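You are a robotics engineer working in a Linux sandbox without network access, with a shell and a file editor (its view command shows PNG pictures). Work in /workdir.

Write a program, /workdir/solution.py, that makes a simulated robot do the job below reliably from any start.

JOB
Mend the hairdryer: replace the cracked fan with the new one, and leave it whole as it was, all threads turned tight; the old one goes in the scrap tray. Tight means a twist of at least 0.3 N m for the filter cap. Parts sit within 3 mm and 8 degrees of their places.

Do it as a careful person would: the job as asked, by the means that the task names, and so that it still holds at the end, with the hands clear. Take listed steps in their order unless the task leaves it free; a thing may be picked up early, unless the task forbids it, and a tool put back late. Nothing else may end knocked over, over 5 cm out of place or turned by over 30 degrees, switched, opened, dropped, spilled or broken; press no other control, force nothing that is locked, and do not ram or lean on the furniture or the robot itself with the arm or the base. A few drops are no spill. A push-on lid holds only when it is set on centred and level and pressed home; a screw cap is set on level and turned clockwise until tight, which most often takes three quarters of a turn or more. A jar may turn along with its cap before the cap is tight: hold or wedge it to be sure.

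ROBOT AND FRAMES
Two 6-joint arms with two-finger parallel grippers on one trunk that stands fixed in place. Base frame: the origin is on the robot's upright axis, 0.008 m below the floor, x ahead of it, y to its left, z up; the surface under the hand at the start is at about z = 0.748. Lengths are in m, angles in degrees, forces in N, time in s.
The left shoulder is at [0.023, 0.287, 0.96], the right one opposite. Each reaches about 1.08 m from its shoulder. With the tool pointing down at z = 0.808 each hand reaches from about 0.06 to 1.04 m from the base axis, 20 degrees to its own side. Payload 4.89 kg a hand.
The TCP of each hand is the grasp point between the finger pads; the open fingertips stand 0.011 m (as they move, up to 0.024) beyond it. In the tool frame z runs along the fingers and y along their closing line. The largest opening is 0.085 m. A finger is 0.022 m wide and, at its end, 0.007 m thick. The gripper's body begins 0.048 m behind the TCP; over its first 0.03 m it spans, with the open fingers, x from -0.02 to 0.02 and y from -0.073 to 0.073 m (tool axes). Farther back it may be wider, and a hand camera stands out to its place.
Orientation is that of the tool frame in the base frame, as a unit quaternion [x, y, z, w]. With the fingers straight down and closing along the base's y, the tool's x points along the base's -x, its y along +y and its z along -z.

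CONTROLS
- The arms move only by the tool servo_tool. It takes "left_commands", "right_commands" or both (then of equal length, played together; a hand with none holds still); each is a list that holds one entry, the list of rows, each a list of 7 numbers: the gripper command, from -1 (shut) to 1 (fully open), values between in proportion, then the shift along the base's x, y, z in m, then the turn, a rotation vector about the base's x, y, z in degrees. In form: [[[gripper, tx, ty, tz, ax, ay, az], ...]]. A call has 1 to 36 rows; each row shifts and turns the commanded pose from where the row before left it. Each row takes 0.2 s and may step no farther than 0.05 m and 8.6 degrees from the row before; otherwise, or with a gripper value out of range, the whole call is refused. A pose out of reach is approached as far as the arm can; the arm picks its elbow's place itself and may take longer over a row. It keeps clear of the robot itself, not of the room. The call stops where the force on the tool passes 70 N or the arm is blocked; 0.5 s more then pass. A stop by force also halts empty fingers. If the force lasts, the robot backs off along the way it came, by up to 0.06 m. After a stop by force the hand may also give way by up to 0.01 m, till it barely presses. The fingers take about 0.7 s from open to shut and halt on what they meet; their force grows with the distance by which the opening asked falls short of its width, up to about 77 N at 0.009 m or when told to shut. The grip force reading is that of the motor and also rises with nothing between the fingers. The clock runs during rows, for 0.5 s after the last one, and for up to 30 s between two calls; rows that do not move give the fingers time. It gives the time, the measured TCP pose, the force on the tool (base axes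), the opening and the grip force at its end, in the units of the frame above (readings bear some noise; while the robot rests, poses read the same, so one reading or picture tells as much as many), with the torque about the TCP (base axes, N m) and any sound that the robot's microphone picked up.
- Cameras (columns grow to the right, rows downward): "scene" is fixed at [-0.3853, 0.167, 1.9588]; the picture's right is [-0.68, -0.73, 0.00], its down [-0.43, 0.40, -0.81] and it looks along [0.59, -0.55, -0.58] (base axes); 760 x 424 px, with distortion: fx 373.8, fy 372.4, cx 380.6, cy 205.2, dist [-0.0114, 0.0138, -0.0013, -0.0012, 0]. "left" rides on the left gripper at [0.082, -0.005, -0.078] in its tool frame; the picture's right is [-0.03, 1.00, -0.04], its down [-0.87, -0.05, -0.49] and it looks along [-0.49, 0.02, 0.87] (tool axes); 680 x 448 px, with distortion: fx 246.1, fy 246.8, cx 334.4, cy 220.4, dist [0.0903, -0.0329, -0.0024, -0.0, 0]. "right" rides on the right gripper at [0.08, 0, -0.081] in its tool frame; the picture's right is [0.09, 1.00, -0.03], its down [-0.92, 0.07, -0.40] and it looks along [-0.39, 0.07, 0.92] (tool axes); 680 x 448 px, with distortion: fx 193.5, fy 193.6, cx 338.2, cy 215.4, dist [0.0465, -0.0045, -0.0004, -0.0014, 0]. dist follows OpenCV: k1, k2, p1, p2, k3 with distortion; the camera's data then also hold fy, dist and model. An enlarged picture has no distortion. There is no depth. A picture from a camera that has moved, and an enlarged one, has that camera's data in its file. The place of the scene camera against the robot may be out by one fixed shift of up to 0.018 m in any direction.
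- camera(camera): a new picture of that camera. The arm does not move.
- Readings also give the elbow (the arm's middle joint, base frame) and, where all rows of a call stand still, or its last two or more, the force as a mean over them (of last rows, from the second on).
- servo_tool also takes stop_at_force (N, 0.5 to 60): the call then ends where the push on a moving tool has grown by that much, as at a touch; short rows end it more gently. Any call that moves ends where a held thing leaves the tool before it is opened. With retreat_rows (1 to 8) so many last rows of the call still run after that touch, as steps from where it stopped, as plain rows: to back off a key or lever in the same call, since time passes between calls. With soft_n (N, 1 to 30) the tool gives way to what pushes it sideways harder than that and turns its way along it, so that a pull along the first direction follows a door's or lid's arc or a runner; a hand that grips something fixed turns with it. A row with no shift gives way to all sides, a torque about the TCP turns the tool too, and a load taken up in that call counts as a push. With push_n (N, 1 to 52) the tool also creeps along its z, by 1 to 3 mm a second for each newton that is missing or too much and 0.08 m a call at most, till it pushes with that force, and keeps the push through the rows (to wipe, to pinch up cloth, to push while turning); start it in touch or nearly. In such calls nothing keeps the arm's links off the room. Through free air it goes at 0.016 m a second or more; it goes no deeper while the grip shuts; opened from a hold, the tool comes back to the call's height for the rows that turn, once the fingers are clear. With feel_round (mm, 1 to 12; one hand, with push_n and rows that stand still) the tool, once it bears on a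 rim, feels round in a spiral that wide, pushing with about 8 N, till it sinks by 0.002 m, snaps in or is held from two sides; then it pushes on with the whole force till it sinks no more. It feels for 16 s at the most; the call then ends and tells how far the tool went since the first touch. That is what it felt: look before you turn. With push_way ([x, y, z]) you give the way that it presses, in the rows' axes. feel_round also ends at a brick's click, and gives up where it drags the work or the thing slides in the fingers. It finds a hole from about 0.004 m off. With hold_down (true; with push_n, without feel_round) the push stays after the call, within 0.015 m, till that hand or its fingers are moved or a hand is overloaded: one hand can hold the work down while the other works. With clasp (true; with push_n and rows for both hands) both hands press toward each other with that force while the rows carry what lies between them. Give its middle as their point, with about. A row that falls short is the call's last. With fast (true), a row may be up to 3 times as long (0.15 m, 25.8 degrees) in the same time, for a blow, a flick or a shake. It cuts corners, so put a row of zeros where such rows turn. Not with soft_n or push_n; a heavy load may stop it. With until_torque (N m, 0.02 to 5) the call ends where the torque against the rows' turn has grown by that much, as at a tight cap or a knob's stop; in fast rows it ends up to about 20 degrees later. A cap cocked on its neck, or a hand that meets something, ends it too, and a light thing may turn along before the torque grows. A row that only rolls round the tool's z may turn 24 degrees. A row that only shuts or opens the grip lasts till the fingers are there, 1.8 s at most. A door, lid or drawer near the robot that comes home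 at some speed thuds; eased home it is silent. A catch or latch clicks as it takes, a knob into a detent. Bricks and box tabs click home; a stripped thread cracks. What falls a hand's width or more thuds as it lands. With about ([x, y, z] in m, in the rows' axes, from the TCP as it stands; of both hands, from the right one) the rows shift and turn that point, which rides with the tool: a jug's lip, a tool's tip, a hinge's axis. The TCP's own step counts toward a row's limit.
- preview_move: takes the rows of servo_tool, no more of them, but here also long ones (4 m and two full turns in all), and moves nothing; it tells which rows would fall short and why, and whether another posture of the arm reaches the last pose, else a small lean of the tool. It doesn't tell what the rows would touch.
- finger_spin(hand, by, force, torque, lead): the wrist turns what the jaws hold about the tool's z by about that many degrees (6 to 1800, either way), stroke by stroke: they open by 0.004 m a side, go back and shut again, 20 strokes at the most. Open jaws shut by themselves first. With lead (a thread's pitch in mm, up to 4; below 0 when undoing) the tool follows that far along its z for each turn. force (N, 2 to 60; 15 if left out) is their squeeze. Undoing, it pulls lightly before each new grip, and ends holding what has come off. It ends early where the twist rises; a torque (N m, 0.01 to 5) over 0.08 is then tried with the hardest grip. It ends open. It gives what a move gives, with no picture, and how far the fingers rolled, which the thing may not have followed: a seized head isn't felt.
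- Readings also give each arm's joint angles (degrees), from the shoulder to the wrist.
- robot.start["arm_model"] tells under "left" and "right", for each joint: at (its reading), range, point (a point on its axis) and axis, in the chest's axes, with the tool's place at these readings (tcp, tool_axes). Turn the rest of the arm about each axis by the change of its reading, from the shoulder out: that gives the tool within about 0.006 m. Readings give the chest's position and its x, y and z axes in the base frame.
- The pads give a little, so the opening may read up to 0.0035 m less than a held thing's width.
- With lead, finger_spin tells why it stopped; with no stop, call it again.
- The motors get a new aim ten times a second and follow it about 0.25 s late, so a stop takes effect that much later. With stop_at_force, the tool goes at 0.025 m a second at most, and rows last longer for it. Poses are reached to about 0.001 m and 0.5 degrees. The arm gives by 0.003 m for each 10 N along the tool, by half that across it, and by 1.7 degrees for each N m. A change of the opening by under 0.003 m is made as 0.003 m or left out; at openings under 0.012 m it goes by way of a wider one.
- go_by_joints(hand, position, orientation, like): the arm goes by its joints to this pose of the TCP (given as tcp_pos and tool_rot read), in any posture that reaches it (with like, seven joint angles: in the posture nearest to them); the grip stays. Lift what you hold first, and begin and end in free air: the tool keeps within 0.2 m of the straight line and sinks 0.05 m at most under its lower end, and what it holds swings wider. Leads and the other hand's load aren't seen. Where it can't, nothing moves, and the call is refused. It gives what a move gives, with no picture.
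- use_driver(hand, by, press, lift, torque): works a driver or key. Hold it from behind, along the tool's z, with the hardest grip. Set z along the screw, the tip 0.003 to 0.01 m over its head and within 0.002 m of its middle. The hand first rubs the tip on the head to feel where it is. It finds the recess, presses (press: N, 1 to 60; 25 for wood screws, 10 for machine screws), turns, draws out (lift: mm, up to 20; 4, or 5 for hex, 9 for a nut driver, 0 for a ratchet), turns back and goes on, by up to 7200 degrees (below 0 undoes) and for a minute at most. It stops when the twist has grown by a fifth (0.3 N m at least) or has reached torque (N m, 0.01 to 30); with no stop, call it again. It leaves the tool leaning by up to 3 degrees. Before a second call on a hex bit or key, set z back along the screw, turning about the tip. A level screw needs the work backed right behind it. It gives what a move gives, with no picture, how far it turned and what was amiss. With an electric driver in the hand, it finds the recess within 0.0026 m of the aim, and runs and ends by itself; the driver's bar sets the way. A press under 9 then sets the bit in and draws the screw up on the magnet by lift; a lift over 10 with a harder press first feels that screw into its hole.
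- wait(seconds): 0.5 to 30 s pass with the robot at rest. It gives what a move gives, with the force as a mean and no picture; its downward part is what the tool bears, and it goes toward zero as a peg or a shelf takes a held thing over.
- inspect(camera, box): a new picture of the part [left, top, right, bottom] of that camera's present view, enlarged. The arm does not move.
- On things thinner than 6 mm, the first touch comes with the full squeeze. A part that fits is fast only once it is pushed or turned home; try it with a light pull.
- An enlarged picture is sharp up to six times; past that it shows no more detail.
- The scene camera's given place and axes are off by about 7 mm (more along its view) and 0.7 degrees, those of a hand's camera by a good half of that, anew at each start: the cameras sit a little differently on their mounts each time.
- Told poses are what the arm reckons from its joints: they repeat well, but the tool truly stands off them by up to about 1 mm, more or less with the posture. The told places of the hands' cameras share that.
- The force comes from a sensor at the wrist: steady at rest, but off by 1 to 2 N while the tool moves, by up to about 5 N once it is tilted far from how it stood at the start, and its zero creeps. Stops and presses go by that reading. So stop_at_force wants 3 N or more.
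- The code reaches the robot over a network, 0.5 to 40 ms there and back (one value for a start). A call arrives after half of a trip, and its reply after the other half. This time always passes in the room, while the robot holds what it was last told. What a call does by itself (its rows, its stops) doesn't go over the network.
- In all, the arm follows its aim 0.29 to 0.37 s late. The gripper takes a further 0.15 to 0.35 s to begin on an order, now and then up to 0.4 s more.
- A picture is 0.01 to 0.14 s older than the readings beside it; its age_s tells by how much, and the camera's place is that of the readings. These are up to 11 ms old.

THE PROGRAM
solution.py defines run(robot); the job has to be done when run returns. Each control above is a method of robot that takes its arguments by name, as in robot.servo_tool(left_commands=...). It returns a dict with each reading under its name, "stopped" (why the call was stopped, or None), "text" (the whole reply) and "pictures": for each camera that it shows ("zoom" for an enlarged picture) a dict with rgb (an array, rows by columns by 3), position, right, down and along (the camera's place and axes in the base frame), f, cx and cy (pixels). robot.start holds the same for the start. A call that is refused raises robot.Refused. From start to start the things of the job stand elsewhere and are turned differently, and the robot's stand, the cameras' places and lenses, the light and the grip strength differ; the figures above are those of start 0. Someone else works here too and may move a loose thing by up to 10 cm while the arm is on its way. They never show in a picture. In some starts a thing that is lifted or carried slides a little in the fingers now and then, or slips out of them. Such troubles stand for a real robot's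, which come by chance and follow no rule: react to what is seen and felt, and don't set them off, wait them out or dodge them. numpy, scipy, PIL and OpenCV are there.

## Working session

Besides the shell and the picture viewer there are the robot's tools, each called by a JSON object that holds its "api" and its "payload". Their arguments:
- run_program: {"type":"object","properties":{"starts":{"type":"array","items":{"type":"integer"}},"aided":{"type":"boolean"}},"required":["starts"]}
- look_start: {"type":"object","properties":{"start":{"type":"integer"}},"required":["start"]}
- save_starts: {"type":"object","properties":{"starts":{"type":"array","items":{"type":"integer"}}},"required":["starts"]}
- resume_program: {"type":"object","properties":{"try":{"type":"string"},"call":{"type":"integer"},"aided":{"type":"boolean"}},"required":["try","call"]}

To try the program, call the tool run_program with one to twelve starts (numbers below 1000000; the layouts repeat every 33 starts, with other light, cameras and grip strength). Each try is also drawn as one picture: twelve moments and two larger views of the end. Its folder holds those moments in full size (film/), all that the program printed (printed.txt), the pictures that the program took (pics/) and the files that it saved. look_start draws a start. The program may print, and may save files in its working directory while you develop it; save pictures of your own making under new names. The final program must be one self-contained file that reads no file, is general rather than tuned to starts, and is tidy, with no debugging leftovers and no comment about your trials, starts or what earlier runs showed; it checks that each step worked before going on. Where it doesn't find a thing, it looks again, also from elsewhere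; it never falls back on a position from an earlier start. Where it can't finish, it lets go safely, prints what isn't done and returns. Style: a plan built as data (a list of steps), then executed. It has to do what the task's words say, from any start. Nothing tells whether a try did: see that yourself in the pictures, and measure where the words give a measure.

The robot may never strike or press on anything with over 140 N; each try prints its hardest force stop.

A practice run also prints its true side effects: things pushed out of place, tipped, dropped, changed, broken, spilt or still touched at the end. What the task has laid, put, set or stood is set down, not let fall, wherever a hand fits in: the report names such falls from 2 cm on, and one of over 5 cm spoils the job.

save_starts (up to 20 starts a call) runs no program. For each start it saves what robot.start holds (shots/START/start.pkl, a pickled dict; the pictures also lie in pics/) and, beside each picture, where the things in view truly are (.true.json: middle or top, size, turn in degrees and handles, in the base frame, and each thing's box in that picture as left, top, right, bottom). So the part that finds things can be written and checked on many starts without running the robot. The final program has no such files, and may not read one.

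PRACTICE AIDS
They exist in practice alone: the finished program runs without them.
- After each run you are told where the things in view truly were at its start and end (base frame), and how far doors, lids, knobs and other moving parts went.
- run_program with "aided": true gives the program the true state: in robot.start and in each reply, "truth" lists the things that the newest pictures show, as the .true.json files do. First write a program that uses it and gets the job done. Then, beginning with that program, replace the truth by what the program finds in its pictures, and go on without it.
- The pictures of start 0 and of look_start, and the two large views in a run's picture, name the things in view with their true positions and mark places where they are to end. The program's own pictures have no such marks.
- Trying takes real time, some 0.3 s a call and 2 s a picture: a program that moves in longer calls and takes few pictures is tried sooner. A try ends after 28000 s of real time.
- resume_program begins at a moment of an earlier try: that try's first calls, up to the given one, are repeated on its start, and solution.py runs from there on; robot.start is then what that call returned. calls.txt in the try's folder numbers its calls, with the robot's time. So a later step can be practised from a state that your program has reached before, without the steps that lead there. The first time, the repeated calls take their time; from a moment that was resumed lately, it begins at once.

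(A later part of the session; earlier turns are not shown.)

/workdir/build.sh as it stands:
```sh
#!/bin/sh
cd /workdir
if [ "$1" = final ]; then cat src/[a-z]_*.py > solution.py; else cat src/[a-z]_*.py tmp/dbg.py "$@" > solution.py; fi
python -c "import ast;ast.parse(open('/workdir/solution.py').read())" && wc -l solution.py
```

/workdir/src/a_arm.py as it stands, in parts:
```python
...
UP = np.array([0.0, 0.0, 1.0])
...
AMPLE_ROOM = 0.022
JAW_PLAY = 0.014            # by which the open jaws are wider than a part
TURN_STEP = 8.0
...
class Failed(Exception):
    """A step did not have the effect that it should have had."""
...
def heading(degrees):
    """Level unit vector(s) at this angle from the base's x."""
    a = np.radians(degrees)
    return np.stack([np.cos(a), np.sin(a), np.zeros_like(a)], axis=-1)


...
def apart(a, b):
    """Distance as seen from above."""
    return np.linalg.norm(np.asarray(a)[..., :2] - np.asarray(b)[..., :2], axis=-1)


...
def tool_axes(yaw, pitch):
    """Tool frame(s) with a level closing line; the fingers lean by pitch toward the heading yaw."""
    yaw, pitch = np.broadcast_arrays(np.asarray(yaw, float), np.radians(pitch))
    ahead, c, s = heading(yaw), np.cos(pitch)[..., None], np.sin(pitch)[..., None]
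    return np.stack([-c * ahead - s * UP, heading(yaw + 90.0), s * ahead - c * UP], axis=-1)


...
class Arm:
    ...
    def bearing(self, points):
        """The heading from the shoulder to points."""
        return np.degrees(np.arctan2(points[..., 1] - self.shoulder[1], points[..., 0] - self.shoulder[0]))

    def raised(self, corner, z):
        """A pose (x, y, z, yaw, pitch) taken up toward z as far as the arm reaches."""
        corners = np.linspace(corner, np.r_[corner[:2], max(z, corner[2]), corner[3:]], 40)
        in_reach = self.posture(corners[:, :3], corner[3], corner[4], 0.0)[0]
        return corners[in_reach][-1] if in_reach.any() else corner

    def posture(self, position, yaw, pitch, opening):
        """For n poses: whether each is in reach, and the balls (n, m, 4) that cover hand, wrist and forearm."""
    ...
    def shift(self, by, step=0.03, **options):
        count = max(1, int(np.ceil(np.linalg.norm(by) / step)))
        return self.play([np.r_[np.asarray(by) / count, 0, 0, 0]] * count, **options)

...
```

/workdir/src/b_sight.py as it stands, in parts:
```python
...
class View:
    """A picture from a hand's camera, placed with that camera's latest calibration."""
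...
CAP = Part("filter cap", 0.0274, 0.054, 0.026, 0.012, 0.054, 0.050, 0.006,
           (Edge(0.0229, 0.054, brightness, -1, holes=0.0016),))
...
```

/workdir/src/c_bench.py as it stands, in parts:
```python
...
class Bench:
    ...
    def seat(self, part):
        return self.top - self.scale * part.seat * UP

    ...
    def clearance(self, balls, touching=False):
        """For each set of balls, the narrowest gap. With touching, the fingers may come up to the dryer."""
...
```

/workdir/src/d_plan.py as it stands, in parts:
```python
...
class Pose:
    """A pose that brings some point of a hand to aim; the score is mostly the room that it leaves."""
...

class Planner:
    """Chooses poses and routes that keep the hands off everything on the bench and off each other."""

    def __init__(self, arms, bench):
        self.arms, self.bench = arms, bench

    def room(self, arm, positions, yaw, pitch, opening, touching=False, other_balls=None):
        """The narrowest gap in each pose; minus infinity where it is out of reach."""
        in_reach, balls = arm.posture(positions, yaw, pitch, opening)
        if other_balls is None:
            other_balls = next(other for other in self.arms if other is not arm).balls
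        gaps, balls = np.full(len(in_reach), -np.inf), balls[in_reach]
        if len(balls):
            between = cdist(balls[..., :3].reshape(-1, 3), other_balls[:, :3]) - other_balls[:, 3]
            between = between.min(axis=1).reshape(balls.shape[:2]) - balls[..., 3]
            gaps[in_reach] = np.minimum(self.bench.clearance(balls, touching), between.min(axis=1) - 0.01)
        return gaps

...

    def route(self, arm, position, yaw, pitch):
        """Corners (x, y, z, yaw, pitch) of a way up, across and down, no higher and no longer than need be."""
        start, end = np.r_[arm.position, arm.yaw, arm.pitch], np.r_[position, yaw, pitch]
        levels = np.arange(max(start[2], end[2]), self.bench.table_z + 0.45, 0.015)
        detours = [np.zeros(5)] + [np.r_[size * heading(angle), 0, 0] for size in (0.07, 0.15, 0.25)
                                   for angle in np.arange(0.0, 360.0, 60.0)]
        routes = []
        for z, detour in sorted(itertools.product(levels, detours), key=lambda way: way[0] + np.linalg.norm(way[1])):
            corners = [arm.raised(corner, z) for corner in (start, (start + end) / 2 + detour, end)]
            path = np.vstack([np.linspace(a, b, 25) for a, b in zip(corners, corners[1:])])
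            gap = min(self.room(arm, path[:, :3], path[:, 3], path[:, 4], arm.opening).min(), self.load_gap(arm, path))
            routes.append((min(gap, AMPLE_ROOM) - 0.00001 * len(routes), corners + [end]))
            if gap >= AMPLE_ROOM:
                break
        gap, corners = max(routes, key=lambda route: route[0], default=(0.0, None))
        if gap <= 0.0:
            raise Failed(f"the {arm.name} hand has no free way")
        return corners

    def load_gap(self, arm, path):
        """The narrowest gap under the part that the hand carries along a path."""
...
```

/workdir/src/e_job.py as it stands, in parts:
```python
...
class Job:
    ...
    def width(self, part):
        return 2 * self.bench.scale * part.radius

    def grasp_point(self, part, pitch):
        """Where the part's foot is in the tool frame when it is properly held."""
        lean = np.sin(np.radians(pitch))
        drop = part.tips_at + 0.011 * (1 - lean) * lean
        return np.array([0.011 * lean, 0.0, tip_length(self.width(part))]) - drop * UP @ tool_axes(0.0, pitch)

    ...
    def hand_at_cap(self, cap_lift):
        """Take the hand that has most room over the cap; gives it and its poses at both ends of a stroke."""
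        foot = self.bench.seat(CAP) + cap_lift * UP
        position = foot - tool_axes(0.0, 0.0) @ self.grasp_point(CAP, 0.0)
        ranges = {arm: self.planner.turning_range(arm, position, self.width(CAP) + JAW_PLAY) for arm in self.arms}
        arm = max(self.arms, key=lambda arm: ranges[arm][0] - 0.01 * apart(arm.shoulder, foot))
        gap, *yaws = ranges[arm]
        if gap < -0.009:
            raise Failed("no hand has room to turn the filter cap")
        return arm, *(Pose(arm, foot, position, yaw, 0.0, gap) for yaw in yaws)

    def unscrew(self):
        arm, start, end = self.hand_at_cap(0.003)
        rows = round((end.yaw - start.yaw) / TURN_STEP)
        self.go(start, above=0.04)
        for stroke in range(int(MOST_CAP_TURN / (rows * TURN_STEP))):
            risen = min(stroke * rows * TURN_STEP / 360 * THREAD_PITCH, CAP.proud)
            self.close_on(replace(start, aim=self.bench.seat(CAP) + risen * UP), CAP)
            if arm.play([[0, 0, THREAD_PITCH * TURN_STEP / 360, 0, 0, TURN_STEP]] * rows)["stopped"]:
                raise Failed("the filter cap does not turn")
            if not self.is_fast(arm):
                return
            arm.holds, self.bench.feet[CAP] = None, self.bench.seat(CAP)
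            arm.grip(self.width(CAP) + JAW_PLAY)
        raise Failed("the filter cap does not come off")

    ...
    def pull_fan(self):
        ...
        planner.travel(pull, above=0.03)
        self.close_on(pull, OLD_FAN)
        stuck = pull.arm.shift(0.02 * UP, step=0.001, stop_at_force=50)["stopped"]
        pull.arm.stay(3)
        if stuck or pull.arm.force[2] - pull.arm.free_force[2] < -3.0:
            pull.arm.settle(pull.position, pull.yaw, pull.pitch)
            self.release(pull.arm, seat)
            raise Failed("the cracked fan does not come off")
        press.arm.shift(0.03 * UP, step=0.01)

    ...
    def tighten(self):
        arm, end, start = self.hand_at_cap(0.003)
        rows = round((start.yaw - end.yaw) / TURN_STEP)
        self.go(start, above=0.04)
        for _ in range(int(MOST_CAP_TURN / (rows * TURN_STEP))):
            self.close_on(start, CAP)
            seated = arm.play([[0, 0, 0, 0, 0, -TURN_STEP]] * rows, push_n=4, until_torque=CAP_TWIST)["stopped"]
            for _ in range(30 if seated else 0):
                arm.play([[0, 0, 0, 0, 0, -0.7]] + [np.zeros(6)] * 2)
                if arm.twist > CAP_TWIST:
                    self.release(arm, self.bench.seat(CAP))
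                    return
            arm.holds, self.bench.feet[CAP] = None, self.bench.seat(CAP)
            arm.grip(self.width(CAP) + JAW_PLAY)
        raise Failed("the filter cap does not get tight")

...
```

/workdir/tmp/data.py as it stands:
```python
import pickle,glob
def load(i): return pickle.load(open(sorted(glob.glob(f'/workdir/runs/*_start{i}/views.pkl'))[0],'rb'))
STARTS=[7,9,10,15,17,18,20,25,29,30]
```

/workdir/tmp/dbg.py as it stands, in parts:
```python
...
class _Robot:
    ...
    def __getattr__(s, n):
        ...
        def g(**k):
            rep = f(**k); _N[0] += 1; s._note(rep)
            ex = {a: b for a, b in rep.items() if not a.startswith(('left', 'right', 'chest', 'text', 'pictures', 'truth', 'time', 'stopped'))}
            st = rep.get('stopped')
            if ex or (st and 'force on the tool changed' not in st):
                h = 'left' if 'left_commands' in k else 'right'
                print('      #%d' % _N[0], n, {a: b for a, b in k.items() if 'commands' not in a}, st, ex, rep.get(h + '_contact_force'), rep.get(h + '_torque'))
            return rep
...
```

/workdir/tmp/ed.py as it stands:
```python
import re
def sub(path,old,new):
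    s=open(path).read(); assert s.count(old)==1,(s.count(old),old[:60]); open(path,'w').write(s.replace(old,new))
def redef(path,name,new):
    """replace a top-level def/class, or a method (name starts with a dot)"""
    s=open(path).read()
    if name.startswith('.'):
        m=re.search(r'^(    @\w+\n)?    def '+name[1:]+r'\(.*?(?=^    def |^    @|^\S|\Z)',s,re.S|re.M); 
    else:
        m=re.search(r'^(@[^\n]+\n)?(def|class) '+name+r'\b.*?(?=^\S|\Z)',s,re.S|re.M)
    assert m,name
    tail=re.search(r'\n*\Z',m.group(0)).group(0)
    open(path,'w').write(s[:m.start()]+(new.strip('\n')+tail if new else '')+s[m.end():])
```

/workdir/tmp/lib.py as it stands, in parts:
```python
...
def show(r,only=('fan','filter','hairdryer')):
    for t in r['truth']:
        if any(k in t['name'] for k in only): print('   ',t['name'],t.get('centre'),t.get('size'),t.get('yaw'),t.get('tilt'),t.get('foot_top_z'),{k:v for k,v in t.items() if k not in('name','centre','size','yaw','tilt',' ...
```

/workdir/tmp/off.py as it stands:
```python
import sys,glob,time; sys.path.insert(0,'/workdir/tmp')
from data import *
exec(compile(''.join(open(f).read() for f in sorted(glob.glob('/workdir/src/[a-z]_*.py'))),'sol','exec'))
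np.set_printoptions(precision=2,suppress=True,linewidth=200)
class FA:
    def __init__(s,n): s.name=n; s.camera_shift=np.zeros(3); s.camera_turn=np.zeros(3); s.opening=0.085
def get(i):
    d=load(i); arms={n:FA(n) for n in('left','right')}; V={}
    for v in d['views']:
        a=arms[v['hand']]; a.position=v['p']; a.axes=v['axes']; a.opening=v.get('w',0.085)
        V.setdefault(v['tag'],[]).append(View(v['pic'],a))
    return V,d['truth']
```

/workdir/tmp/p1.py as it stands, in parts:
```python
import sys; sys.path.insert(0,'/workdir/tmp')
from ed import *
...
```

```bash
cd /workdir && python - <<'E'
import sys; sys.path.insert(0,'/workdir/tmp')
from ed import *
D='/workdir/src/d_plan.py'
redef(D,'.turning_range','''
    def stroke(self, arm, aim, point, opening):
        """The poses at both ends of the upright hand's best turning stroke, the lower yaw first."""
        turns = np.arange(-144.0, 145.0, TURN_STEP)
        yaws, positions = arm.bearing(aim) + turns, np.tile(aim + point, (len(turns), 1))
        gaps = np.minimum(self.room(arm, positions, yaws, 0.0, opening, touching=True), AMPLE_ROOM)
        gaps[(gaps <= 0) | ~arm.posture(positions + 0.04 * UP, yaws, 0.0, opening)[0]] = -np.inf
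        score, *ends = max((gaps[first:first + rows + 1].min() + 0.001 * rows - 0.1 * apart(arm.shoulder, aim)
                            - 0.00001 * abs(turns[first] + turns[first + rows]), first, first + rows)
                           for rows in (6, 10, 15) for first in range(len(turns) - rows))
        return [Pose(arm, aim, positions[end], yaws[end], 0.0, score) for end in ends]
''')
J='/workdir/src/e_job.py'
redef(J,'.hand_at_cap','''
    def cap_stroke(self):
        foot, point = self.bench.seat(CAP) + CAP.proud / 2 * UP, self.grasp_point(CAP, 0.0)
        ends = max((self.planner.stroke(arm, foot, point, self.width(CAP) + JAW_PLAY) for arm in self.arms),
                   key=lambda ends: ends[0].score)
        if np.isinf(ends[0].score):
            raise Failed("no hand has room to turn the filter cap")
        return ends
''')
sub(J,'arm, start, end = self.hand_at_cap(0.003)\n        rows =','start, end = self.cap_stroke()\n        arm, rows = start.arm,')
sub(J,'arm, end, start = self.hand_at_cap(0.003)\n        rows =','end, start = self.cap_stroke()\n        arm, rows = start.arm,')
sub('/workdir/tmp/dbg.py',"if ex or (st","if n != 'inspect' and ex or (st")
E
./build.sh
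```

```text
1343 solution.py
```

{"api": "run_program", "payload": {"starts": [0], "aided": true}}

```text
start 0: the program ran to its end; ended at 488 s after 341 calls; force stops 0; side effects: dryer fan old is still touched; picture: runs/017_start0/film.png
truly, at the start (base frame, m): new fan middle [0.651, -0.27, 0.757], turned 85.0 degrees; filter cap middle [0.777, -0.088, 0.899], turned -89.0 degrees; scrap tray inside top [0.789, 0.074, 0.752], turned -81.0 degrees; pen pot middle [0.707, -0.447, 0.797], turned -142.0 degrees; green hair spike middle [0.783, -0.325, 0.788], turned -146.0 degrees; hair color box middle [0.845, -0.203, 0.825], turned -139.0 degrees; blue hair spike middle [0.786, -0.405, 0.793], turned -98.0 degrees; cordless hairdryer middle [0.834, -0.087, 0.828], turned -89.0 degrees
truly, at the end (base frame, m): fan guard middle [0.666, -0.034, 0.765], turned -80.0 degrees; lint filter middle [0.667, -0.035, 0.782], turned -80.0 degrees; new fan middle [0.651, -0.27, 0.757], turned 85.0 degrees; filter cap middle [0.666, -0.153, 0.775], turned -11.0 degrees; cracked fan middle [0.777, -0.089, 0.915], turned -89.0 degrees; scrap tray inside top [0.789, 0.074, 0.752], turned -81.0 degrees; cordless hairdryer middle [0.834, -0.087, 0.828], turned -89.0 degrees; hair color box middle [0.845, -0.203, 0.825], turned -139.0 degrees; dryer leaflet middle [1.069, -0.103, 0.875], turned -91.0 degrees; scrap tray middle [0.789, 0.074, 0.762], turned -81.0 degrees; green hair spike middle [0.783, -0.325, 0.788], turned -146.0 degrees; orange hair spike middle [0.878, -0.359, 0.782], turned -94.0 degrees; yellow hair spike middle [0.888, -0.409, 0.795], turned -103.0 degrees; blue hair spike middle [0.786, -0.405, 0.793], turned -98.0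 degrees; pen pot middle [0.707, -0.447, 0.797], turned -142.0 degrees
    #213 fast True
    #220 close filter cap w 54.0 of 54.8 74.3 [-0.4  0.3  0.8]
    #224 fast True
    #234 close filter cap w 53.6 of 54.8 74.7 [-0.4  0.4  0.2]
    #238 fast True
    #248 close filter cap w 54.0 of 54.8 72.1 [ 1.1 -0.1  0.8]
    #252 fast True
    #262 close filter cap w 54.0 of 54.8 77.0 [-1.4  0.7  1. ]
    #266 fast False
put the filter cap aside
    #275 travel right [-110.   -65.  -177.9] yaw -16 pitch 0 score 23.0
    #276 in hand filter cap match 1.00 tilt 0.2 y 0.0 change [-0.1  0.  -0.1] vs truth [ 0.4 -0.1  0.7] 0
    #280 lower 0.5 [0.3 0.4 0.8]
    #283 locate right filter cap 0.025 ('vs guess', array([-0.1,  0.4,  0. ]), 'vs truth', array([ 0.8, -0.3, -0.1]))
put the fan guard aside, with the lint filter on it
    #292 travel right [  0.   0. -43.] yaw -35 pitch 0 score 27.6
    #295 locate right fan guard 0.025 ('vs guess', array([ 1.7, -0.5,  0. ]), 'vs truth', array([ 0.6, -0.2, -0.2]))
    #302 close fan guard w 45.7 of 46.0 34.8 [-0.2 -0.2  0.5]
    #307 travel right [-110.    55.  -177.9] yaw -28 pitch 0 score 24.4
    #308 in hand fan guard match 0.96 tilt 0.5 y -0.0 change [ 0.8  0.  -1.1] vs truth [ 0.3 -0.2  0.8] 0
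    #311 lower 0.9 [-0.3  0.3  1.4]
    #314 locate right fan guard 0.025 ('vs guess', array([-0. , -0.9,  0. ]), 'vs truth', array([ 0.9, -0.7, -0.1]))
pull the cracked fan off
    #327 travel left [ 92.9   0.8 -63. ] yaw -82 pitch 30 score 17.7
    #332 travel right [  0.   0. -39.] yaw 35 pitch 0 score 20.0
    #338 close cracked fan w 38.5 of 38.4 76.8 [ 1.4 -1.3  0.4]
      #339 servo_tool {'stop_at_force': 50} None {'heard': 'pop'} [0.0, 0.1, -0.3] [0.01, -0.02, -0.02]
lay the cracked fan in the scrap tray
Traceback (most recent call last):
  File "solution.py", line 1336, in run
    _run(_Robot(robot))
    ~~~~^^^^^^^^^^^^^^^
  File "solution.py", line 1276, in run
    step.action(job, *step.parts)
    ~~~~~~~~~~~^^^^^^^^^^^^^^^^^^
  File "solution.py", line 1182, in scrap
    foot = self.carry(arm, *self.bench.tray_places())
  File "solution.py", line 1073, in carry
    pose = best_of([self.planner.pose(arm, hold.pitch, goals, hold.foot, hold.width + JAW_PLAY, liking,
  File "solution.py", line 773, in best_of
    raise Failed(f"no hand has room to {purpose}")
<run_path>.Failed: no hand has room to set the cracked fan down

calls 341 cpu 15
```

```bash
cd /workdir && python - <<'E'
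import sys; sys.path.insert(0,'/workdir/tmp')
from ed import *
D='/workdir/src/d_plan.py'
redef(D,'.room','''
    def room(self, arm, positions, yaw, pitch, opening, touching=False, other_balls=None):
        """The narrowest gap in each pose; minus infinity where it is out of reach."""
        in_reach, balls = arm.posture(positions, yaw, pitch, opening)
        gaps = np.where(in_reach, self.bench.clearance(balls, touching), -np.inf)
        if other_balls is not None:
            between = np.min(cdist(balls[..., :3].reshape(-1, 3), other_balls[:, :3]) - other_balls[:, 3], axis=1)
            gaps = np.minimum(gaps, np.min(between.reshape(balls.shape[:2]) - balls[..., 3], axis=1) - 0.01)
        return gaps
''')
sub(D,'''            gap = min(self.room(arm, path[:, :3], path[:, 3], path[:, 4], arm.opening).min(), self.load_gap(arm, path))
''','''            gaps = self.room(arm, path[:, :3], path[:, 3], path[:, 4], arm.opening, other_balls=other_balls)
            gap = min(gaps.min(), self.load_gap(arm, path))
''')
sub(D,'''        routes = []
''','''        other_balls, routes = next(other.balls for other in self.arms if other is not arm), []
''')
E
./build.sh
```

```text
1341 solution.py
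```

{"api": "run_program", "payload": {"starts": [0], "aided": true}}

```text
start 0: the program ran to its end; ended at 440 s after 294 calls; force stops 0; side effects: dryer fan old is still touched; picture: runs/018_start0/film.png
truly, at the start (base frame, m): new fan middle [0.651, -0.27, 0.757], turned 85.0 degrees; filter cap middle [0.777, -0.088, 0.899], turned -89.0 degrees; scrap tray inside top [0.789, 0.074, 0.752], turned -81.0 degrees; pen pot middle [0.707, -0.447, 0.797], turned -142.0 degrees; green hair spike middle [0.783, -0.325, 0.788], turned -146.0 degrees; hair color box middle [0.845, -0.203, 0.825], turned -139.0 degrees; blue hair spike middle [0.786, -0.405, 0.793], turned -98.0 degrees; cordless hairdryer middle [0.834, -0.087, 0.828], turned -89.0 degrees
truly, at the end (base frame, m): fan guard middle [0.667, -0.155, 0.765], turned -79.0 degrees; lint filter middle [0.668, -0.155, 0.782], turned -79.0 degrees; new fan middle [0.651, -0.27, 0.757], turned 85.0 degrees; filter cap middle [0.668, -0.034, 0.775], turned 41.0 degrees; cracked fan middle [0.777, -0.089, 0.915], turned -89.0 degrees; scrap tray inside top [0.789, 0.074, 0.752], turned -81.0 degrees; cordless hairdryer middle [0.834, -0.087, 0.828], turned -89.0 degrees; hair color box middle [0.845, -0.203, 0.825], turned -139.0 degrees; dryer leaflet middle [1.069, -0.103, 0.875], turned -91.0 degrees; scrap tray middle [0.789, 0.074, 0.762], turned -81.0 degrees; green hair spike middle [0.783, -0.325, 0.788], turned -146.0 degrees; orange hair spike middle [0.878, -0.359, 0.782], turned -94.0 degrees; yellow hair spike middle [0.888, -0.409, 0.795], turned -103.0 degrees; blue hair spike middle [0.786, -0.405, 0.793], turned -98.0 degrees; pen pot middle [0.707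, -0.447, 0.797], turned -142.0 degrees
   #218 fast False
put the filter cap aside
    #225 travel right [-110.    55.  -178.1] yaw 12 pitch 0 score 23.4
    #226 in hand filter cap match 1.00 tilt 0.8 y -0.8 change [ 0.4 -0.   0.2] vs truth [-0.7  0.3  1.1] 1
    #230 lower 0.6 [0.2 0.  1.1]
    #233 locate right filter cap 0.025 ('vs guess', array([ 1. , -0.4,  0. ]), 'vs truth', array([-0.1,  0. , -0.1]))
put the fan guard aside, with the lint filter on it
    #237 travel right [  0.   0. -43.] yaw -35 pitch 0 score 27.7
    #240 locate right fan guard 0.025 ('vs guess', array([ 1.2, -0.4,  0. ]), 'vs truth', array([ 0.1,  0. , -0. ]))
    #246 close fan guard w 45.7 of 46.0 37.4 [-0.4 -0.1 -0.1]
    #252 travel right [-110.   -65.  -178.1] yaw -26 pitch 0 score 24.3
    #253 in hand fan guard match 0.97 tilt 0.3 y -0.3 change [ 0.8  0.  -1.2] vs truth [-0.2 -0.2  1.1] 0
    #257 lower 1.3 [ 0.4 -0.3  0.6]
    #260 locate right fan guard 0.025 ('vs guess', array([ 0.4, -1.2,  0. ]), 'vs truth', array([ 0.3,  0.2, -0.1]))
pull the cracked fan off
    #273 travel left [ 93.    0.8 -63. ] yaw -82 pitch 30 score 17.7
    #280 travel right [  0.   0. -39.] yaw 35 pitch 0 score 20.1
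    #291 close cracked fan w 38.5 of 38.4 76.6 [ 0.8 -0.6  1.4]
      #292 servo_tool {'stop_at_force': 50} None {'heard': 'pop'} [-0.4, -0.3, -0.3] [0.03, -0.08, -0.02]
lay the cracked fan in the scrap tray
Traceback (most recent call last):
  File "solution.py", line 1334, in run
    _run(_Robot(robot))
    ~~~~^^^^^^^^^^^^^^^
  File "solution.py", line 1274, in run
    step.action(job, *step.parts)
    ~~~~~~~~~~~^^^^^^^^^^^^^^^^^^
  File "solution.py", line 1180, in scrap
    foot = self.carry(arm, *self.bench.tray_places())
  File "solution.py", line 1074, in carry
    self.go(pose, above)
    ~~~~~~~^^^^^^^^^^^^^
  File "solution.py", line 1006, in go
    self.retire(arm)
    ~~~~~~~~~~~^^^^^
  File "solution.py", line 1010, in retire
    self.planner.travel(Pose(arm, None, arm.rest[:3], 0.0, 0.0, 0.0))
    ~~~~~~~~~~~~~~~~~~~^^^^^^^^^^^^^^^^^^^^^^^^^^^^^^^^^^^^^^^^^^^^^^
  File "solution.py", line 1304, in g
    r = f(self, *a, **k); after(self, r, *a, **k); return r
  File "solution.py", line 872, in travel
    up, *across, down = self.route(arm, position, pose.yaw, pose.pitch)
                        ~~~~~~~~~~^^^^^^^^^^^^^^^^^^^^^^^^^^^^^^^^^^^^^
  File "solution.py", line 857, in route
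    raise Failed(f"the {arm.name} hand has no free way")
<run_path>.Failed: the left hand has no free way

calls 294 cpu 15
```

```bash
cd /workdir && python - <<'E'
import sys; sys.path.insert(0,'/workdir/tmp')
from ed import *
D='/workdir/src/d_plan.py'
sub(D,'''class Planner:''','''def hand_gaps(balls, other_balls):
    """For each set of balls, how much room it leaves to the other hand."""
    between = np.min(cdist(balls[..., :3].reshape(-1, 3), other_balls[:, :3]) - other_balls[:, 3], axis=1)
    return np.min(between.reshape(balls.shape[:2]) - balls[..., 3], axis=1) - 0.01


class Planner:''')
redef(D,'.room','''
    def room(self, arm, positions, yaw, pitch, opening, touching=False, other_balls=None):
        """The narrowest gap in each pose; minus infinity where it is out of reach."""
        in_reach, balls = arm.posture(positions, yaw, pitch, opening)
        gaps = np.where(in_reach, self.bench.clearance(balls, touching), -np.inf)
        return gaps if other_balls is None else np.minimum(gaps, hand_gaps(balls, other_balls))
''')
redef(D,'.route','''
    def route(self, arm, position, yaw, pitch):
        """Corners (x, y, z, yaw, pitch) of a way up, across and down, no higher and no longer than need be."""
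        start, end = np.r_[arm.position, arm.yaw, arm.pitch], np.r_[position, yaw, pitch]
        levels = np.arange(min(start[2], end[2]), self.bench.table_z + 0.45, 0.015)
        detours = [np.zeros(5)] + [np.r_[size * heading(angle), 0, 0] for size in (0.07, 0.15, 0.25)
                                   for angle in np.arange(0.0, 360.0, 60.0)]
        best_gap, best = 0.002, None
        for z, detour in sorted(itertools.product(levels, detours), key=lambda way: way[0] + np.linalg.norm(way[1])):
            corners = [start, *(arm.raised(corner, z) for corner in (start, (start + end) / 2 + detour, end)), end]
            gap = self.route_gap(arm, corners)
            if gap > best_gap + 0.002:
                best_gap, best = gap, corners[1:]
            if gap >= AMPLE_ROOM:
                break
        if best is None:
            raise Failed(f"the {arm.name} hand has no free way")
        return best
''')
redef(D,'.load_gap','''
    def route_gap(self, arm, corners):
        """The narrowest gap along a route. Straight up from a pose, nothing but the other hand can be in the way."""
        path = np.vstack([np.linspace(a, b, count) for a, b, count in zip(corners, corners[1:], (8, 30, 30, 8))])
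        in_reach, balls = arm.posture(path[:, :3], path[:, 3], path[:, 4], arm.opening)
        if not in_reach[8:-8].all():
            return -np.inf
        gaps = hand_gaps(balls, next(other.balls for other in self.arms if other is not arm)) + 0.008
        on_bench = self.bench.clearance(balls)
        if arm.holds:
            feet = path[:, :3] + tool_axes(path[:, 3], path[:, 4]) @ arm.holds.foot
            rim = feet[:, None] + arm.holds.width / 2 * heading(np.arange(0.0, 360.0, 45.0))
            on_bench = np.minimum(on_bench, self.bench.clearance(np.dstack([rim, np.zeros(rim.shape[:2])])))
        gaps[8:-8] = np.minimum(gaps, on_bench)[8:-8]
        from_ends = cdist(path[:, :3], path[[0, -1], :3]).min(axis=1)
        return np.min(gaps * np.interp(from_ends, [0.01, 0.05], [2.5, 1.0]))
''')
sub('/workdir/src/e_job.py','press.arm.shift(0.03 * UP, step=0.01)','press.arm.shift(0.022 * UP, step=0.01)')
E
./build.sh
```

```text
1349 solution.py
```

{"api": "run_program", "payload": {"starts": [0], "aided": true}}

```text
start 0: the program ran to its end; ended at 512 s after 361 calls; force stops 0; side effects: dryer fan old is still touched; picture: runs/019_start0/film.png
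truly, at the start (base frame, m): new fan middle [0.651, -0.27, 0.757], turned 85.0 degrees; filter cap middle [0.777, -0.088, 0.899], turned -89.0 degrees; scrap tray inside top [0.789, 0.074, 0.752], turned -81.0 degrees; pen pot middle [0.707, -0.447, 0.797], turned -142.0 degrees; green hair spike middle [0.783, -0.325, 0.788], turned -146.0 degrees; hair color box middle [0.845, -0.203, 0.825], turned -139.0 degrees; blue hair spike middle [0.786, -0.405, 0.793], turned -98.0 degrees; cordless hairdryer middle [0.834, -0.087, 0.828], turned -89.0 degrees
truly, at the end (base frame, m): new fan middle [0.651, -0.27, 0.757], turned 85.0 degrees; filter cap middle [0.667, -0.033, 0.775], turned -2.0 degrees; cracked fan middle [0.787, 0.067, 0.762], turned -70.0 degrees; scrap tray inside top [0.789, 0.074, 0.752], turned -81.0 degrees; scrap tray middle [0.789, 0.074, 0.762], turned -81.0 degrees; cordless hairdryer middle [0.833, -0.087, 0.828], turned -88.0 degrees; hair color box middle [0.845, -0.203, 0.825], turned -139.0 degrees; dryer leaflet middle [1.069, -0.103, 0.875], turned -91.0 degrees; green hair spike middle [0.783, -0.325, 0.788], turned -146.0 degrees; orange hair spike middle [0.878, -0.359, 0.782], turned -94.0 degrees
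    #249 fast True
    #257 close filter cap w 54.4 of 54.9 77.2 [-1.7  0.4  0.8]
    #261 fast False
put the filter cap aside
    #267 travel right [-110.    55.  -178.2] yaw -8 pitch 0 score 22.9
    #268 in hand filter cap match 1.00 tilt 0.2 y -0.1 change [ 0.2 -0.   0.1] vs truth [ 0.5  0.5 -0.1] 0
    #269 lower 0.1 [ 0.5 -0.2  0.3]
    #272 locate right filter cap 0.025 ('vs guess', array([0.1, 0.3, 0. ]), 'vs truth', array([ 0. , -0.1, -0.1]))
put the fan guard aside, with the lint filter on it
    #278 travel right [  0.   0. -43.] yaw -35 pitch 0 score 27.7
    #281 locate right fan guard 0.025 ('vs guess', array([0.4, 0.3, 0. ]), 'vs truth', array([ 0.3, -0.1,  0.1]))
    #290 close fan guard w 45.7 of 46.1 35.5 [0.  0.  0.3]
    #296 travel right [-110.   -65.  -178.2] yaw -26 pitch 0 score 24.3
    #297 in hand fan guard match 0.94 tilt 0.8 y -0.2 change [ 0.3  0.  -1.6] vs truth [0.4 0.8 2.4] 0
    #301 lower 1.7 [0.4 0.1 0.5]
    #304 locate right fan guard 0.025 ('vs guess', array([ 0.4, -0.3,  0. ]), 'vs truth', array([ 0.3,  0.3, -0.1]))
pull the cracked fan off
    #315 travel left [ 93.1   0.8 -63.1] yaw -82 pitch 30 score 17.7
    #322 travel right [  0.   0. -39.] yaw 35 pitch 0 score 20.1
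    #333 close cracked fan w 38.5 of 38.4 76.6 [-1.5  1.8  1.4]
      #334 servo_tool {'stop_at_force': 50} None {'heard': 'pop'} [0.4, -0.2, -1.1] [0.03, 0.04, -0.01]
lay the cracked fan in the scrap tray
    #348 travel right [  12.9  161.8 -174.2] yaw 64 pitch 0 score 19.0
    #349 in hand cracked fan match 0.66 tilt 6.5 y -0.7 change [-5.1  0.   9. ] vs truth [ 2.6  5.8 -8.8] 0
    #355 travel right [  12.9  161.8 -174.2] yaw 64 pitch -6 score 20.2
    #356 in hand cracked fan match 0.58 tilt 3.4 y -0.4 change [-1.6  0.   1.2] vs truth [ 2.1  4.2 -6.8] 7
      #360 camera {'camera': 'right'} None {'taken': ''} None None
Traceback (most recent call last):
  File "solution.py", line 1342, in run
    _run(_Robot(robot))
    ~~~~^^^^^^^^^^^^^^^
  File "solution.py", line 1282, in run
    step.action(job, *step.parts)
    ~~~~~~~~~~~^^^^^^^^^^^^^^^^^^
  File "solution.py", line 1190, in scrap
    if abs(self.lower(arm, foot)) > 0.009:
           ~~~~~~~~~~^^^^^^^^^^^
  File "solution.py", line 1312, in g
    r = f(self, *a, **k); after(self, r, *a, **k); return r
  File "solution.py", line 1093, in lower
    raise Failed(f"the {arm.holds.part.name} met nothing to stand on")
<run_path>.Failed: the cracked fan met nothing to stand on

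calls 361 cpu 18
```

```bash
cd /workdir/tmp && cat >> off.py <<'E'
def getlog(run):
    d=pickle.load(open(sorted(glob.glob(f'/workdir/runs/{run}/log.pkl'))[-1],'rb')); out=[]
    for v in d['views']:
        a=FA(v['hand']); a.position=v['p']; a.axes=v['axes']; a.opening=v['w']; a.camera_shift=v['shift']; a.camera_turn=v['turn']
        v['pic']['rgb']=cv2.imdecode(v['pic']['rgb'],1)
        w=View(v['pic'],a); w.rec=v; w.th={x['name']:x for x in v['truth'] or []}; out.append(w)
    return out,d['bench']
PARTS={p.name:p for p in globals().values() if isinstance(p,Part)}
def tile(v,S=360,text=None):
    im=v.rgb[::-1,::-1,::-1].astype(np.uint8) if hasattr(v,'rgb') else v
    k=S/max(im.shape[:2]); im=cv2.resize(im,None,fx=k,fy=k,interpolation=cv2.INTER_AREA); o=np.zeros((S,S,3),np.uint8); o[:im.shape[0],:im.shape[1]]=im[:S,:S]
    cv2.putText(o,text or '%d %s'%(v.rec['n'],v.rec['tag']),(3,14),0,0.45,(0,255,255),1); return o
def sheet(ims,cols,f='/workdir/tmp/a.png'):
    ims=list(ims)
    while len(ims)%cols: ims.append(ims[0]*0)
    cv2.imwrite(f,np.vstack([np.hstack(ims[i:i+cols]) for i in range(0,len(ims),cols)]))
E
cat > show.py <<'E'
from off import *
# show.py run first last [size]
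V,b=getlog(sys.argv[1]); S=int(sys.argv[4]) if len(sys.argv)>4 else 360
sheet([tile(v,S) for v in V if int(sys.argv[2])<=v.rec['n']<=int(sys.argv[3])],1600//S)
E
python show.py 019_start0 110 400 400
```

```text
(no output)
```

View /workdir/tmp/a.png

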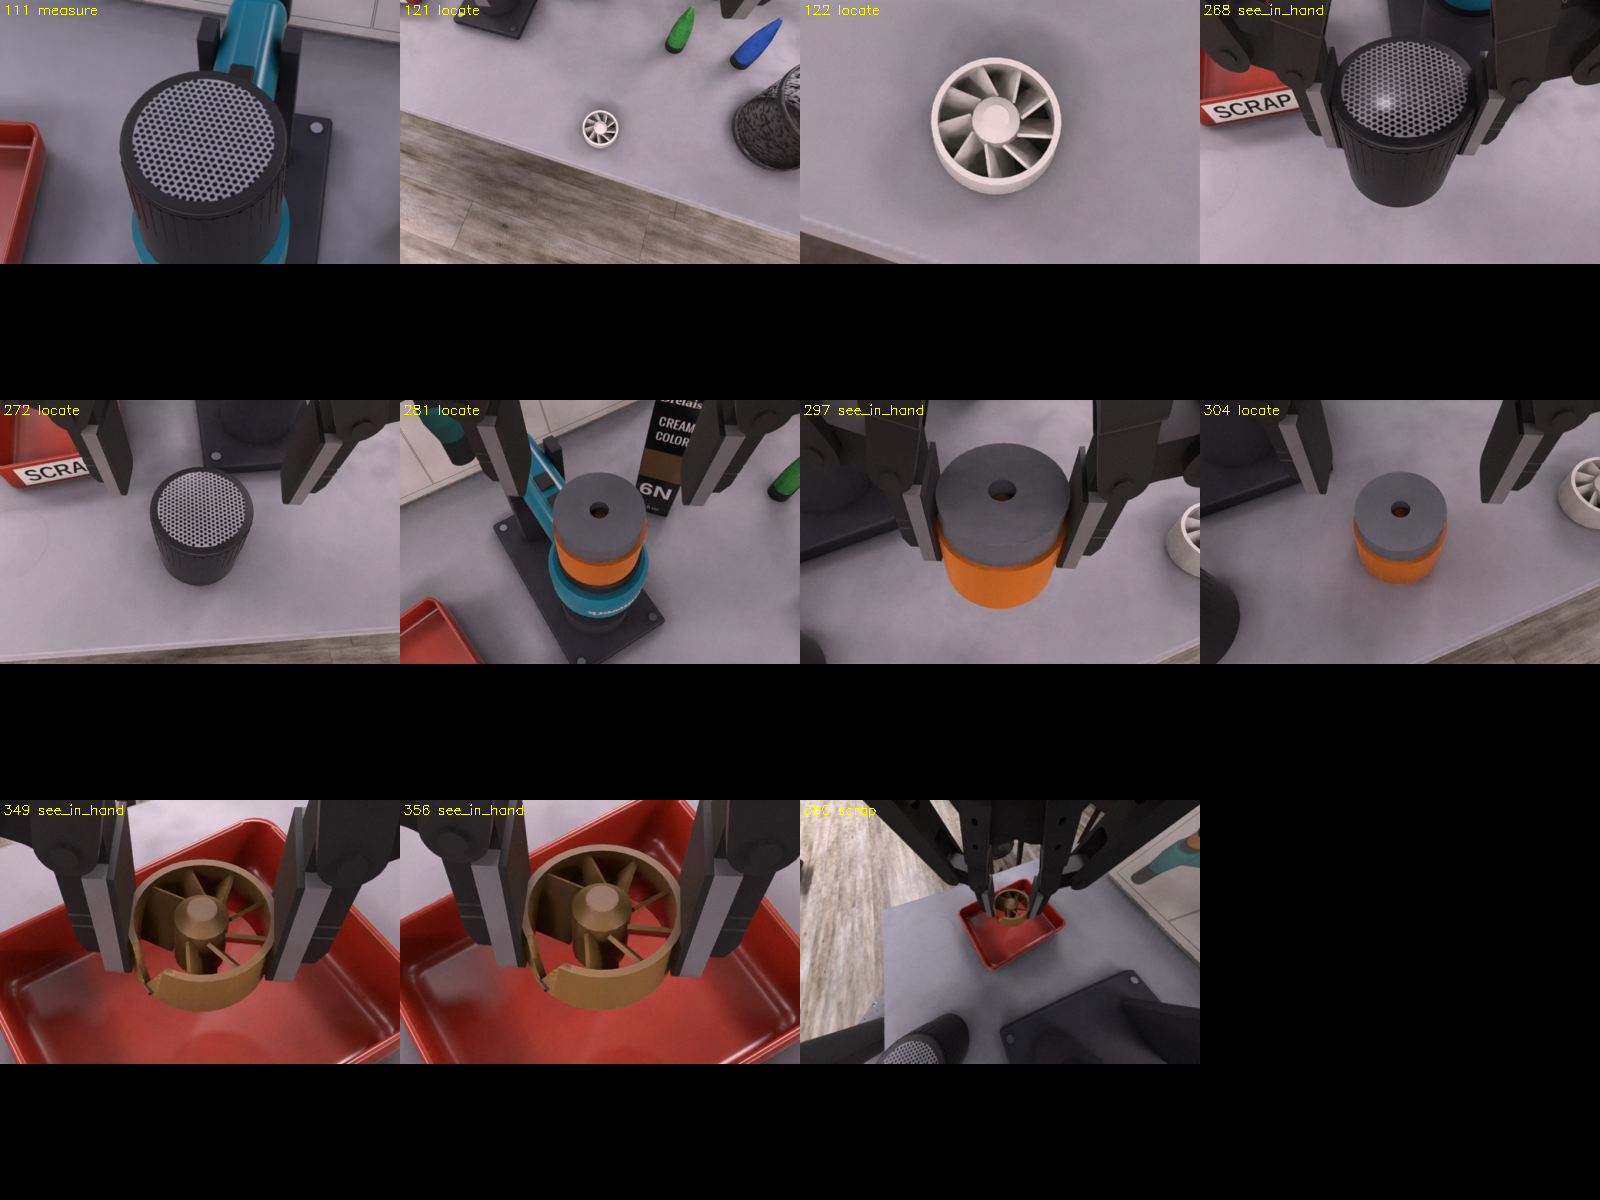

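```bash
cd /workdir && python - <<'E'
import sys; sys.path.insert(0,'/workdir/tmp')
from ed import *
B='/workdir/src/b_sight.py'
redef(B,'warmth','''
def warmth(rgb):
    """High on orange and brown, near zero on grey, low on red and teal."""
    red, green, blue = np.moveaxis(np.log(rgb + 12.0), -1, 0)
    return green - blue - 0.5 * np.abs(red - green)
''')
E
./build.sh
```

```text
1350 solution.py
```

{"api": "run_program", "payload": {"starts": [0], "aided": true}}

```text
start 0: the program ran to its end; ended at 920 s after 628 calls; force stops 0; side effects: none; picture: runs/020_start0/film.png
truly, at the start (base frame, m): new fan middle [0.651, -0.27, 0.757], turned 85.0 degrees; filter cap middle [0.777, -0.088, 0.899], turned -89.0 degrees; scrap tray inside top [0.789, 0.074, 0.752], turned -81.0 degrees; pen pot middle [0.707, -0.447, 0.797], turned -142.0 degrees; green hair spike middle [0.783, -0.325, 0.788], turned -146.0 degrees; hair color box middle [0.845, -0.203, 0.825], turned -139.0 degrees; blue hair spike middle [0.786, -0.405, 0.793], turned -98.0 degrees; cordless hairdryer middle [0.834, -0.087, 0.828], turned -89.0 degrees
truly, at the end (base frame, m): new fan middle [0.777, -0.088, 0.896], turned 96.0 degrees; filter cap middle [0.777, -0.088, 0.899], turned -7.0 degrees; cracked fan middle [0.788, 0.072, 0.761], turned -60.0 degrees; scrap tray inside top [0.789, 0.074, 0.752], turned -81.0 degrees; pen pot middle [0.707, -0.447, 0.797], turned -142.0 degrees
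ose fan guard w 44.6 of 46.0 26.5 [-0.1 -0.2  0. ]
    #465 travel right [  0.   0. -43.] yaw -35 pitch 0 score 22.9
    #466 in hand fan guard match 0.88 tilt 0.8 y -0.0 change [-0.5 -0.  -2. ] vs truth [0.5 0.2 1. ] 0
    #470 lower 4.1 [0.3 0.3 1.2]
      #471 servo_tool {'push_n': 10, 'feel_round': 4, 'push_way': [0, 0, -1]} stopped in row 5 (right hand): it sank and bears again, or is held from two sides; the commanded pose is now the measured one {'the right tool went since the first touch': [-0.0052, -0.001, -0.002]} [2.4, 0.5, 0.4] [0.04, -0.03, 0.02]
    #473 lower 4.1 [1.8 0.6 0.7]
      #474 servo_tool {'push_n': 10, 'feel_round': 4, 'push_way': [0, 0, -1]} None {'the right tool went since the first touch': [0.0053, 0.0025, -0.0029]} [-2.6, -1.0, 7.0] [-0.16, 0.23, -0.02]
    #476 lower 1.1 [-2.1 -1.8  1. ]
    #479 locate right fan guard 0.01 ('vs guess', array([1.3, 1.2, 0. ]), 'vs truth', array([ 0.1,  0.6, -0. ]))
set the filter cap on its thread
    #484 travel right [-110.   -65.  -178.1] yaw 24 pitch 0 score 27.6
    #486 locate right filter cap 0.025 ('vs guess', array([ 1. , -0.8,  0. ]), 'vs truth', array([ 0.8, -0.3, -0.1]))
    #495 close filter cap w 54.4 of 54.8 77.3 [0.4 0.1 2.7]
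    #501 travel right [  0.   0. -54.] yaw 65 pitch 0 score 22.9
    #502 in hand filter cap match 1.00 tilt 0.4 y 0.3 change [0.  0.  0.1] vs truth [0.2 0.8 0.3] 1
    #506 lower 6.0 [-0.4 -0.1  0.5]
    #509 locate right filter cap 0.01 ('vs guess', array([ 0.4, -0.1,  0. ]), 'vs truth', array([ 0.3,  0.3, -0. ]))
screw the filter cap tight
    #514 travel right [  0.   0. -51.] yaw -15 pitch 0 score -48.6
    #521 close filter cap w 54.4 of 54.8 74.7 [-0.2  0.7  0.9]
    #532 close filter cap w 54.4 of 54.8 76.7 [0.2 0.  0.9]
    #541 close filter cap w 54.7 of 54.8 76.9 [0.8 0.6 0.5]
    #552 close filter cap w 54.7 of 54.8 76.8 [0.3 0.2 0.4]
    #563 close filter cap w 54.4 of 54.8 74.8 [-0.2 -0.4  1.3]
    #571 close filter cap w 54.4 of 54.8 75.3 [-0.2 -0.4  1. ]
    #582 close filter cap w 54.0 of 54.8 75.2 [0.1 0.2 0.8]
    #592 close filter cap w 53.6 of 54.8 73.8 [0.2 0.  0.2]
    #602 close filter cap w 54.0 of 54.8 71.1 [-0.1  0.3  1.4]
    #613 close filter cap w 54.0 of 54.8 77.3 [ 0.  -0.3  0.9]
      #614 servo_tool {'push_n': 4, 'until_torque': 0.5} stopped in row 7 (right hand): the torque grew by the amount asked; the commanded pose is now the measured one {} [-1.6, -0.8, 0.6] [-0.03, 0.08, -0.28]
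take the hands clear
calls 628 cpu 21
```

```bash
cd /workdir && sed -n '/^lay the/,/^set the/p' runs/020_start0/printed.txt | cut -c1-300; tail -22 runs/020_start0/calls.txt | cut -c1-200; cd tmp; sed -i 's/o=np.zeros((S,S,3),np.uint8); o\[:im.shape\[0\],:im.shape\[1\]\]=im\[:S,:S\]/H=S*2\/\/3; im=im[:H,:S]; o=np.zeros((H,S,3),np.uint8); o[:im.shape[0],:im.shape[1]]=im/' off.py; python show.py 020_start0 330 700 400
```

```text
lay the cracked fan in the scrap tray
    #369 travel right [  12.4  161.6 -174.1] yaw 64 pitch 0 score 19.2
    #370 in hand cracked fan match 0.80 tilt 1.0 y -0.2 change [-1.4  0.   1.4] vs truth [ 0.8  0.8 -0.7] 1
      #372 camera {'camera': 'right'} None {'taken': ''} None None
    #373 lower -1.1 [ 0.  -0.1  1. ]
    #376 locate right cracked fan 0.025 ('vs guess', array([-0.6, -0.8,  0. ]), 'vs truth', array([ 0.7,  0.3, -0.1]))
put the new fan on the shaft
    #385 travel right [-125.8 -182.3 -178.1] yaw -56 pitch 0 score 26.8
    #388 locate right new fan 0.025 ('vs guess', array([ 0.3, -0.2,  0. ]), 'vs truth', array([ 0.4, -1. , -0.1]))
    #397 close new fan w 38.2 of 38.4 37.2 [0.3 0.4 0. ]
    #404 travel right [  0.   0. -39.] yaw -45 pitch 0 score 24.2
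    #405 in hand new fan match 0.89 tilt 0.8 y -0.1 change [-0.4  0.   0.7] vs truth [ 0.6 -0.4 -0. ] 1
    #409 lower 9.0 [ 0.2 -0.1  1. ]
      #410 servo_tool {'push_n': 10, 'feel_round': 4, 'push_way': [0, 0, -1]} stopped in row 5 (right hand): it sank and bears again, or is held from two sides; the commanded pose is now the measured one {'the right tool went since the first touch': [0.0013, -0.0008, -0.0093]} [0.6, 0.2, 1.0] [0.0, 
    #412 lower -0.1 [0.3 0.2 0.9]
    #415 locate right new fan 0.01 ('vs guess', array([ 0.3, -0.1,  0. ]), 'vs truth', array([ 0.2, -0.6, -0. ]))
press the new fan home
    #422 travel right [  0.   0. -19.] yaw 25 pitch 0 score 15.5
      #426 servo_tool {'push_n': 52} None {'heard': 'snap'} [-7.6, -1.9, 50.8] [-0.07, 0.2, -0.01]
    #433 travel right [  0.   0. -39.] yaw 65 pitch 0 score 22.9
    #442 close new fan w 38.5 of 38.4 37.8 [-0.2 -0.1  2.3]
    #445 fast True
put the fan guard and the lint filter back
    #452 travel right [-110.    55.  -178.1] yaw 32 pitch 0 score 27.6
    #454 locate right fan guard 0.025 ('vs guess', array([ 0.3, -0.2,  0. ]), 'vs truth', array([ 0.2,  0.3, -0.1]))
    #461 close fan guard w 44.6 of 46.0 26.5 [-0.1 -0.2  0. ]
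    #465 travel right [  0.   0. -43.] yaw -35 pitch 0 score 22.9
    #466 in hand fan guard match 0.88 tilt 0.8 y -0.0 change [-0.5 -0.  -2. ] vs truth [0.5 0.2 1. ] 0
    #470 lower 4.1 [0.3 0.3 1.2]
      #471 servo_tool {'push_n': 10, 'feel_round': 4, 'push_way': [0, 0, -1]} stopped in row 5 (right hand): it sank and bears again, or is held from two sides; the commanded pose is now the measured one {'the right tool went since the first touch': [-0.0052, -0.001, -0.002]} [2.4, 0.5, 0.4] [0.04, 
    #473 lower 4.1 [1.8 0.6 0.7]
      #474 servo_tool {'push_n': 10, 'feel_round': 4, 'push_way': [0, 0, -1]} None {'the right tool went since the first touch': [0.0053, 0.0025, -0.0029]} [-2.6, -1.0, 7.0] [-0.16, 0.23, -0.02]
    #476 lower 1.1 [-2.1 -1.8  1. ]
    #479 locate right fan guard 0.01 ('vs guess', array([1.3, 1.2, 0. ]), 'vs truth', array([ 0.1,  0.6, -0. ]))
set the filter cap on its thread
607 892.4 s servo_tool
608 893.2 s servo_tool
609 894.1 s servo_tool
610 894.9 s servo_tool
611 895.8 s servo_tool
612 897.1 s servo_tool
613 898.7 s servo_tool
614 900.6 s servo_tool
615 901.9 s servo_tool
616 903.1 s servo_tool
617 904.4 s servo_tool
618 905.6 s servo_tool
619 906.9 s servo_tool
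620 908.2 s servo_tool
621 909.4 s servo_tool
622 910.9 s servo_tool
623 912.6 s servo_tool
624 916.8 s servo_tool
625 917.7 s servo_tool
626 918.6 s servo_tool
627 919.4 s servo_tool
628 920.3 s servo_tool
```

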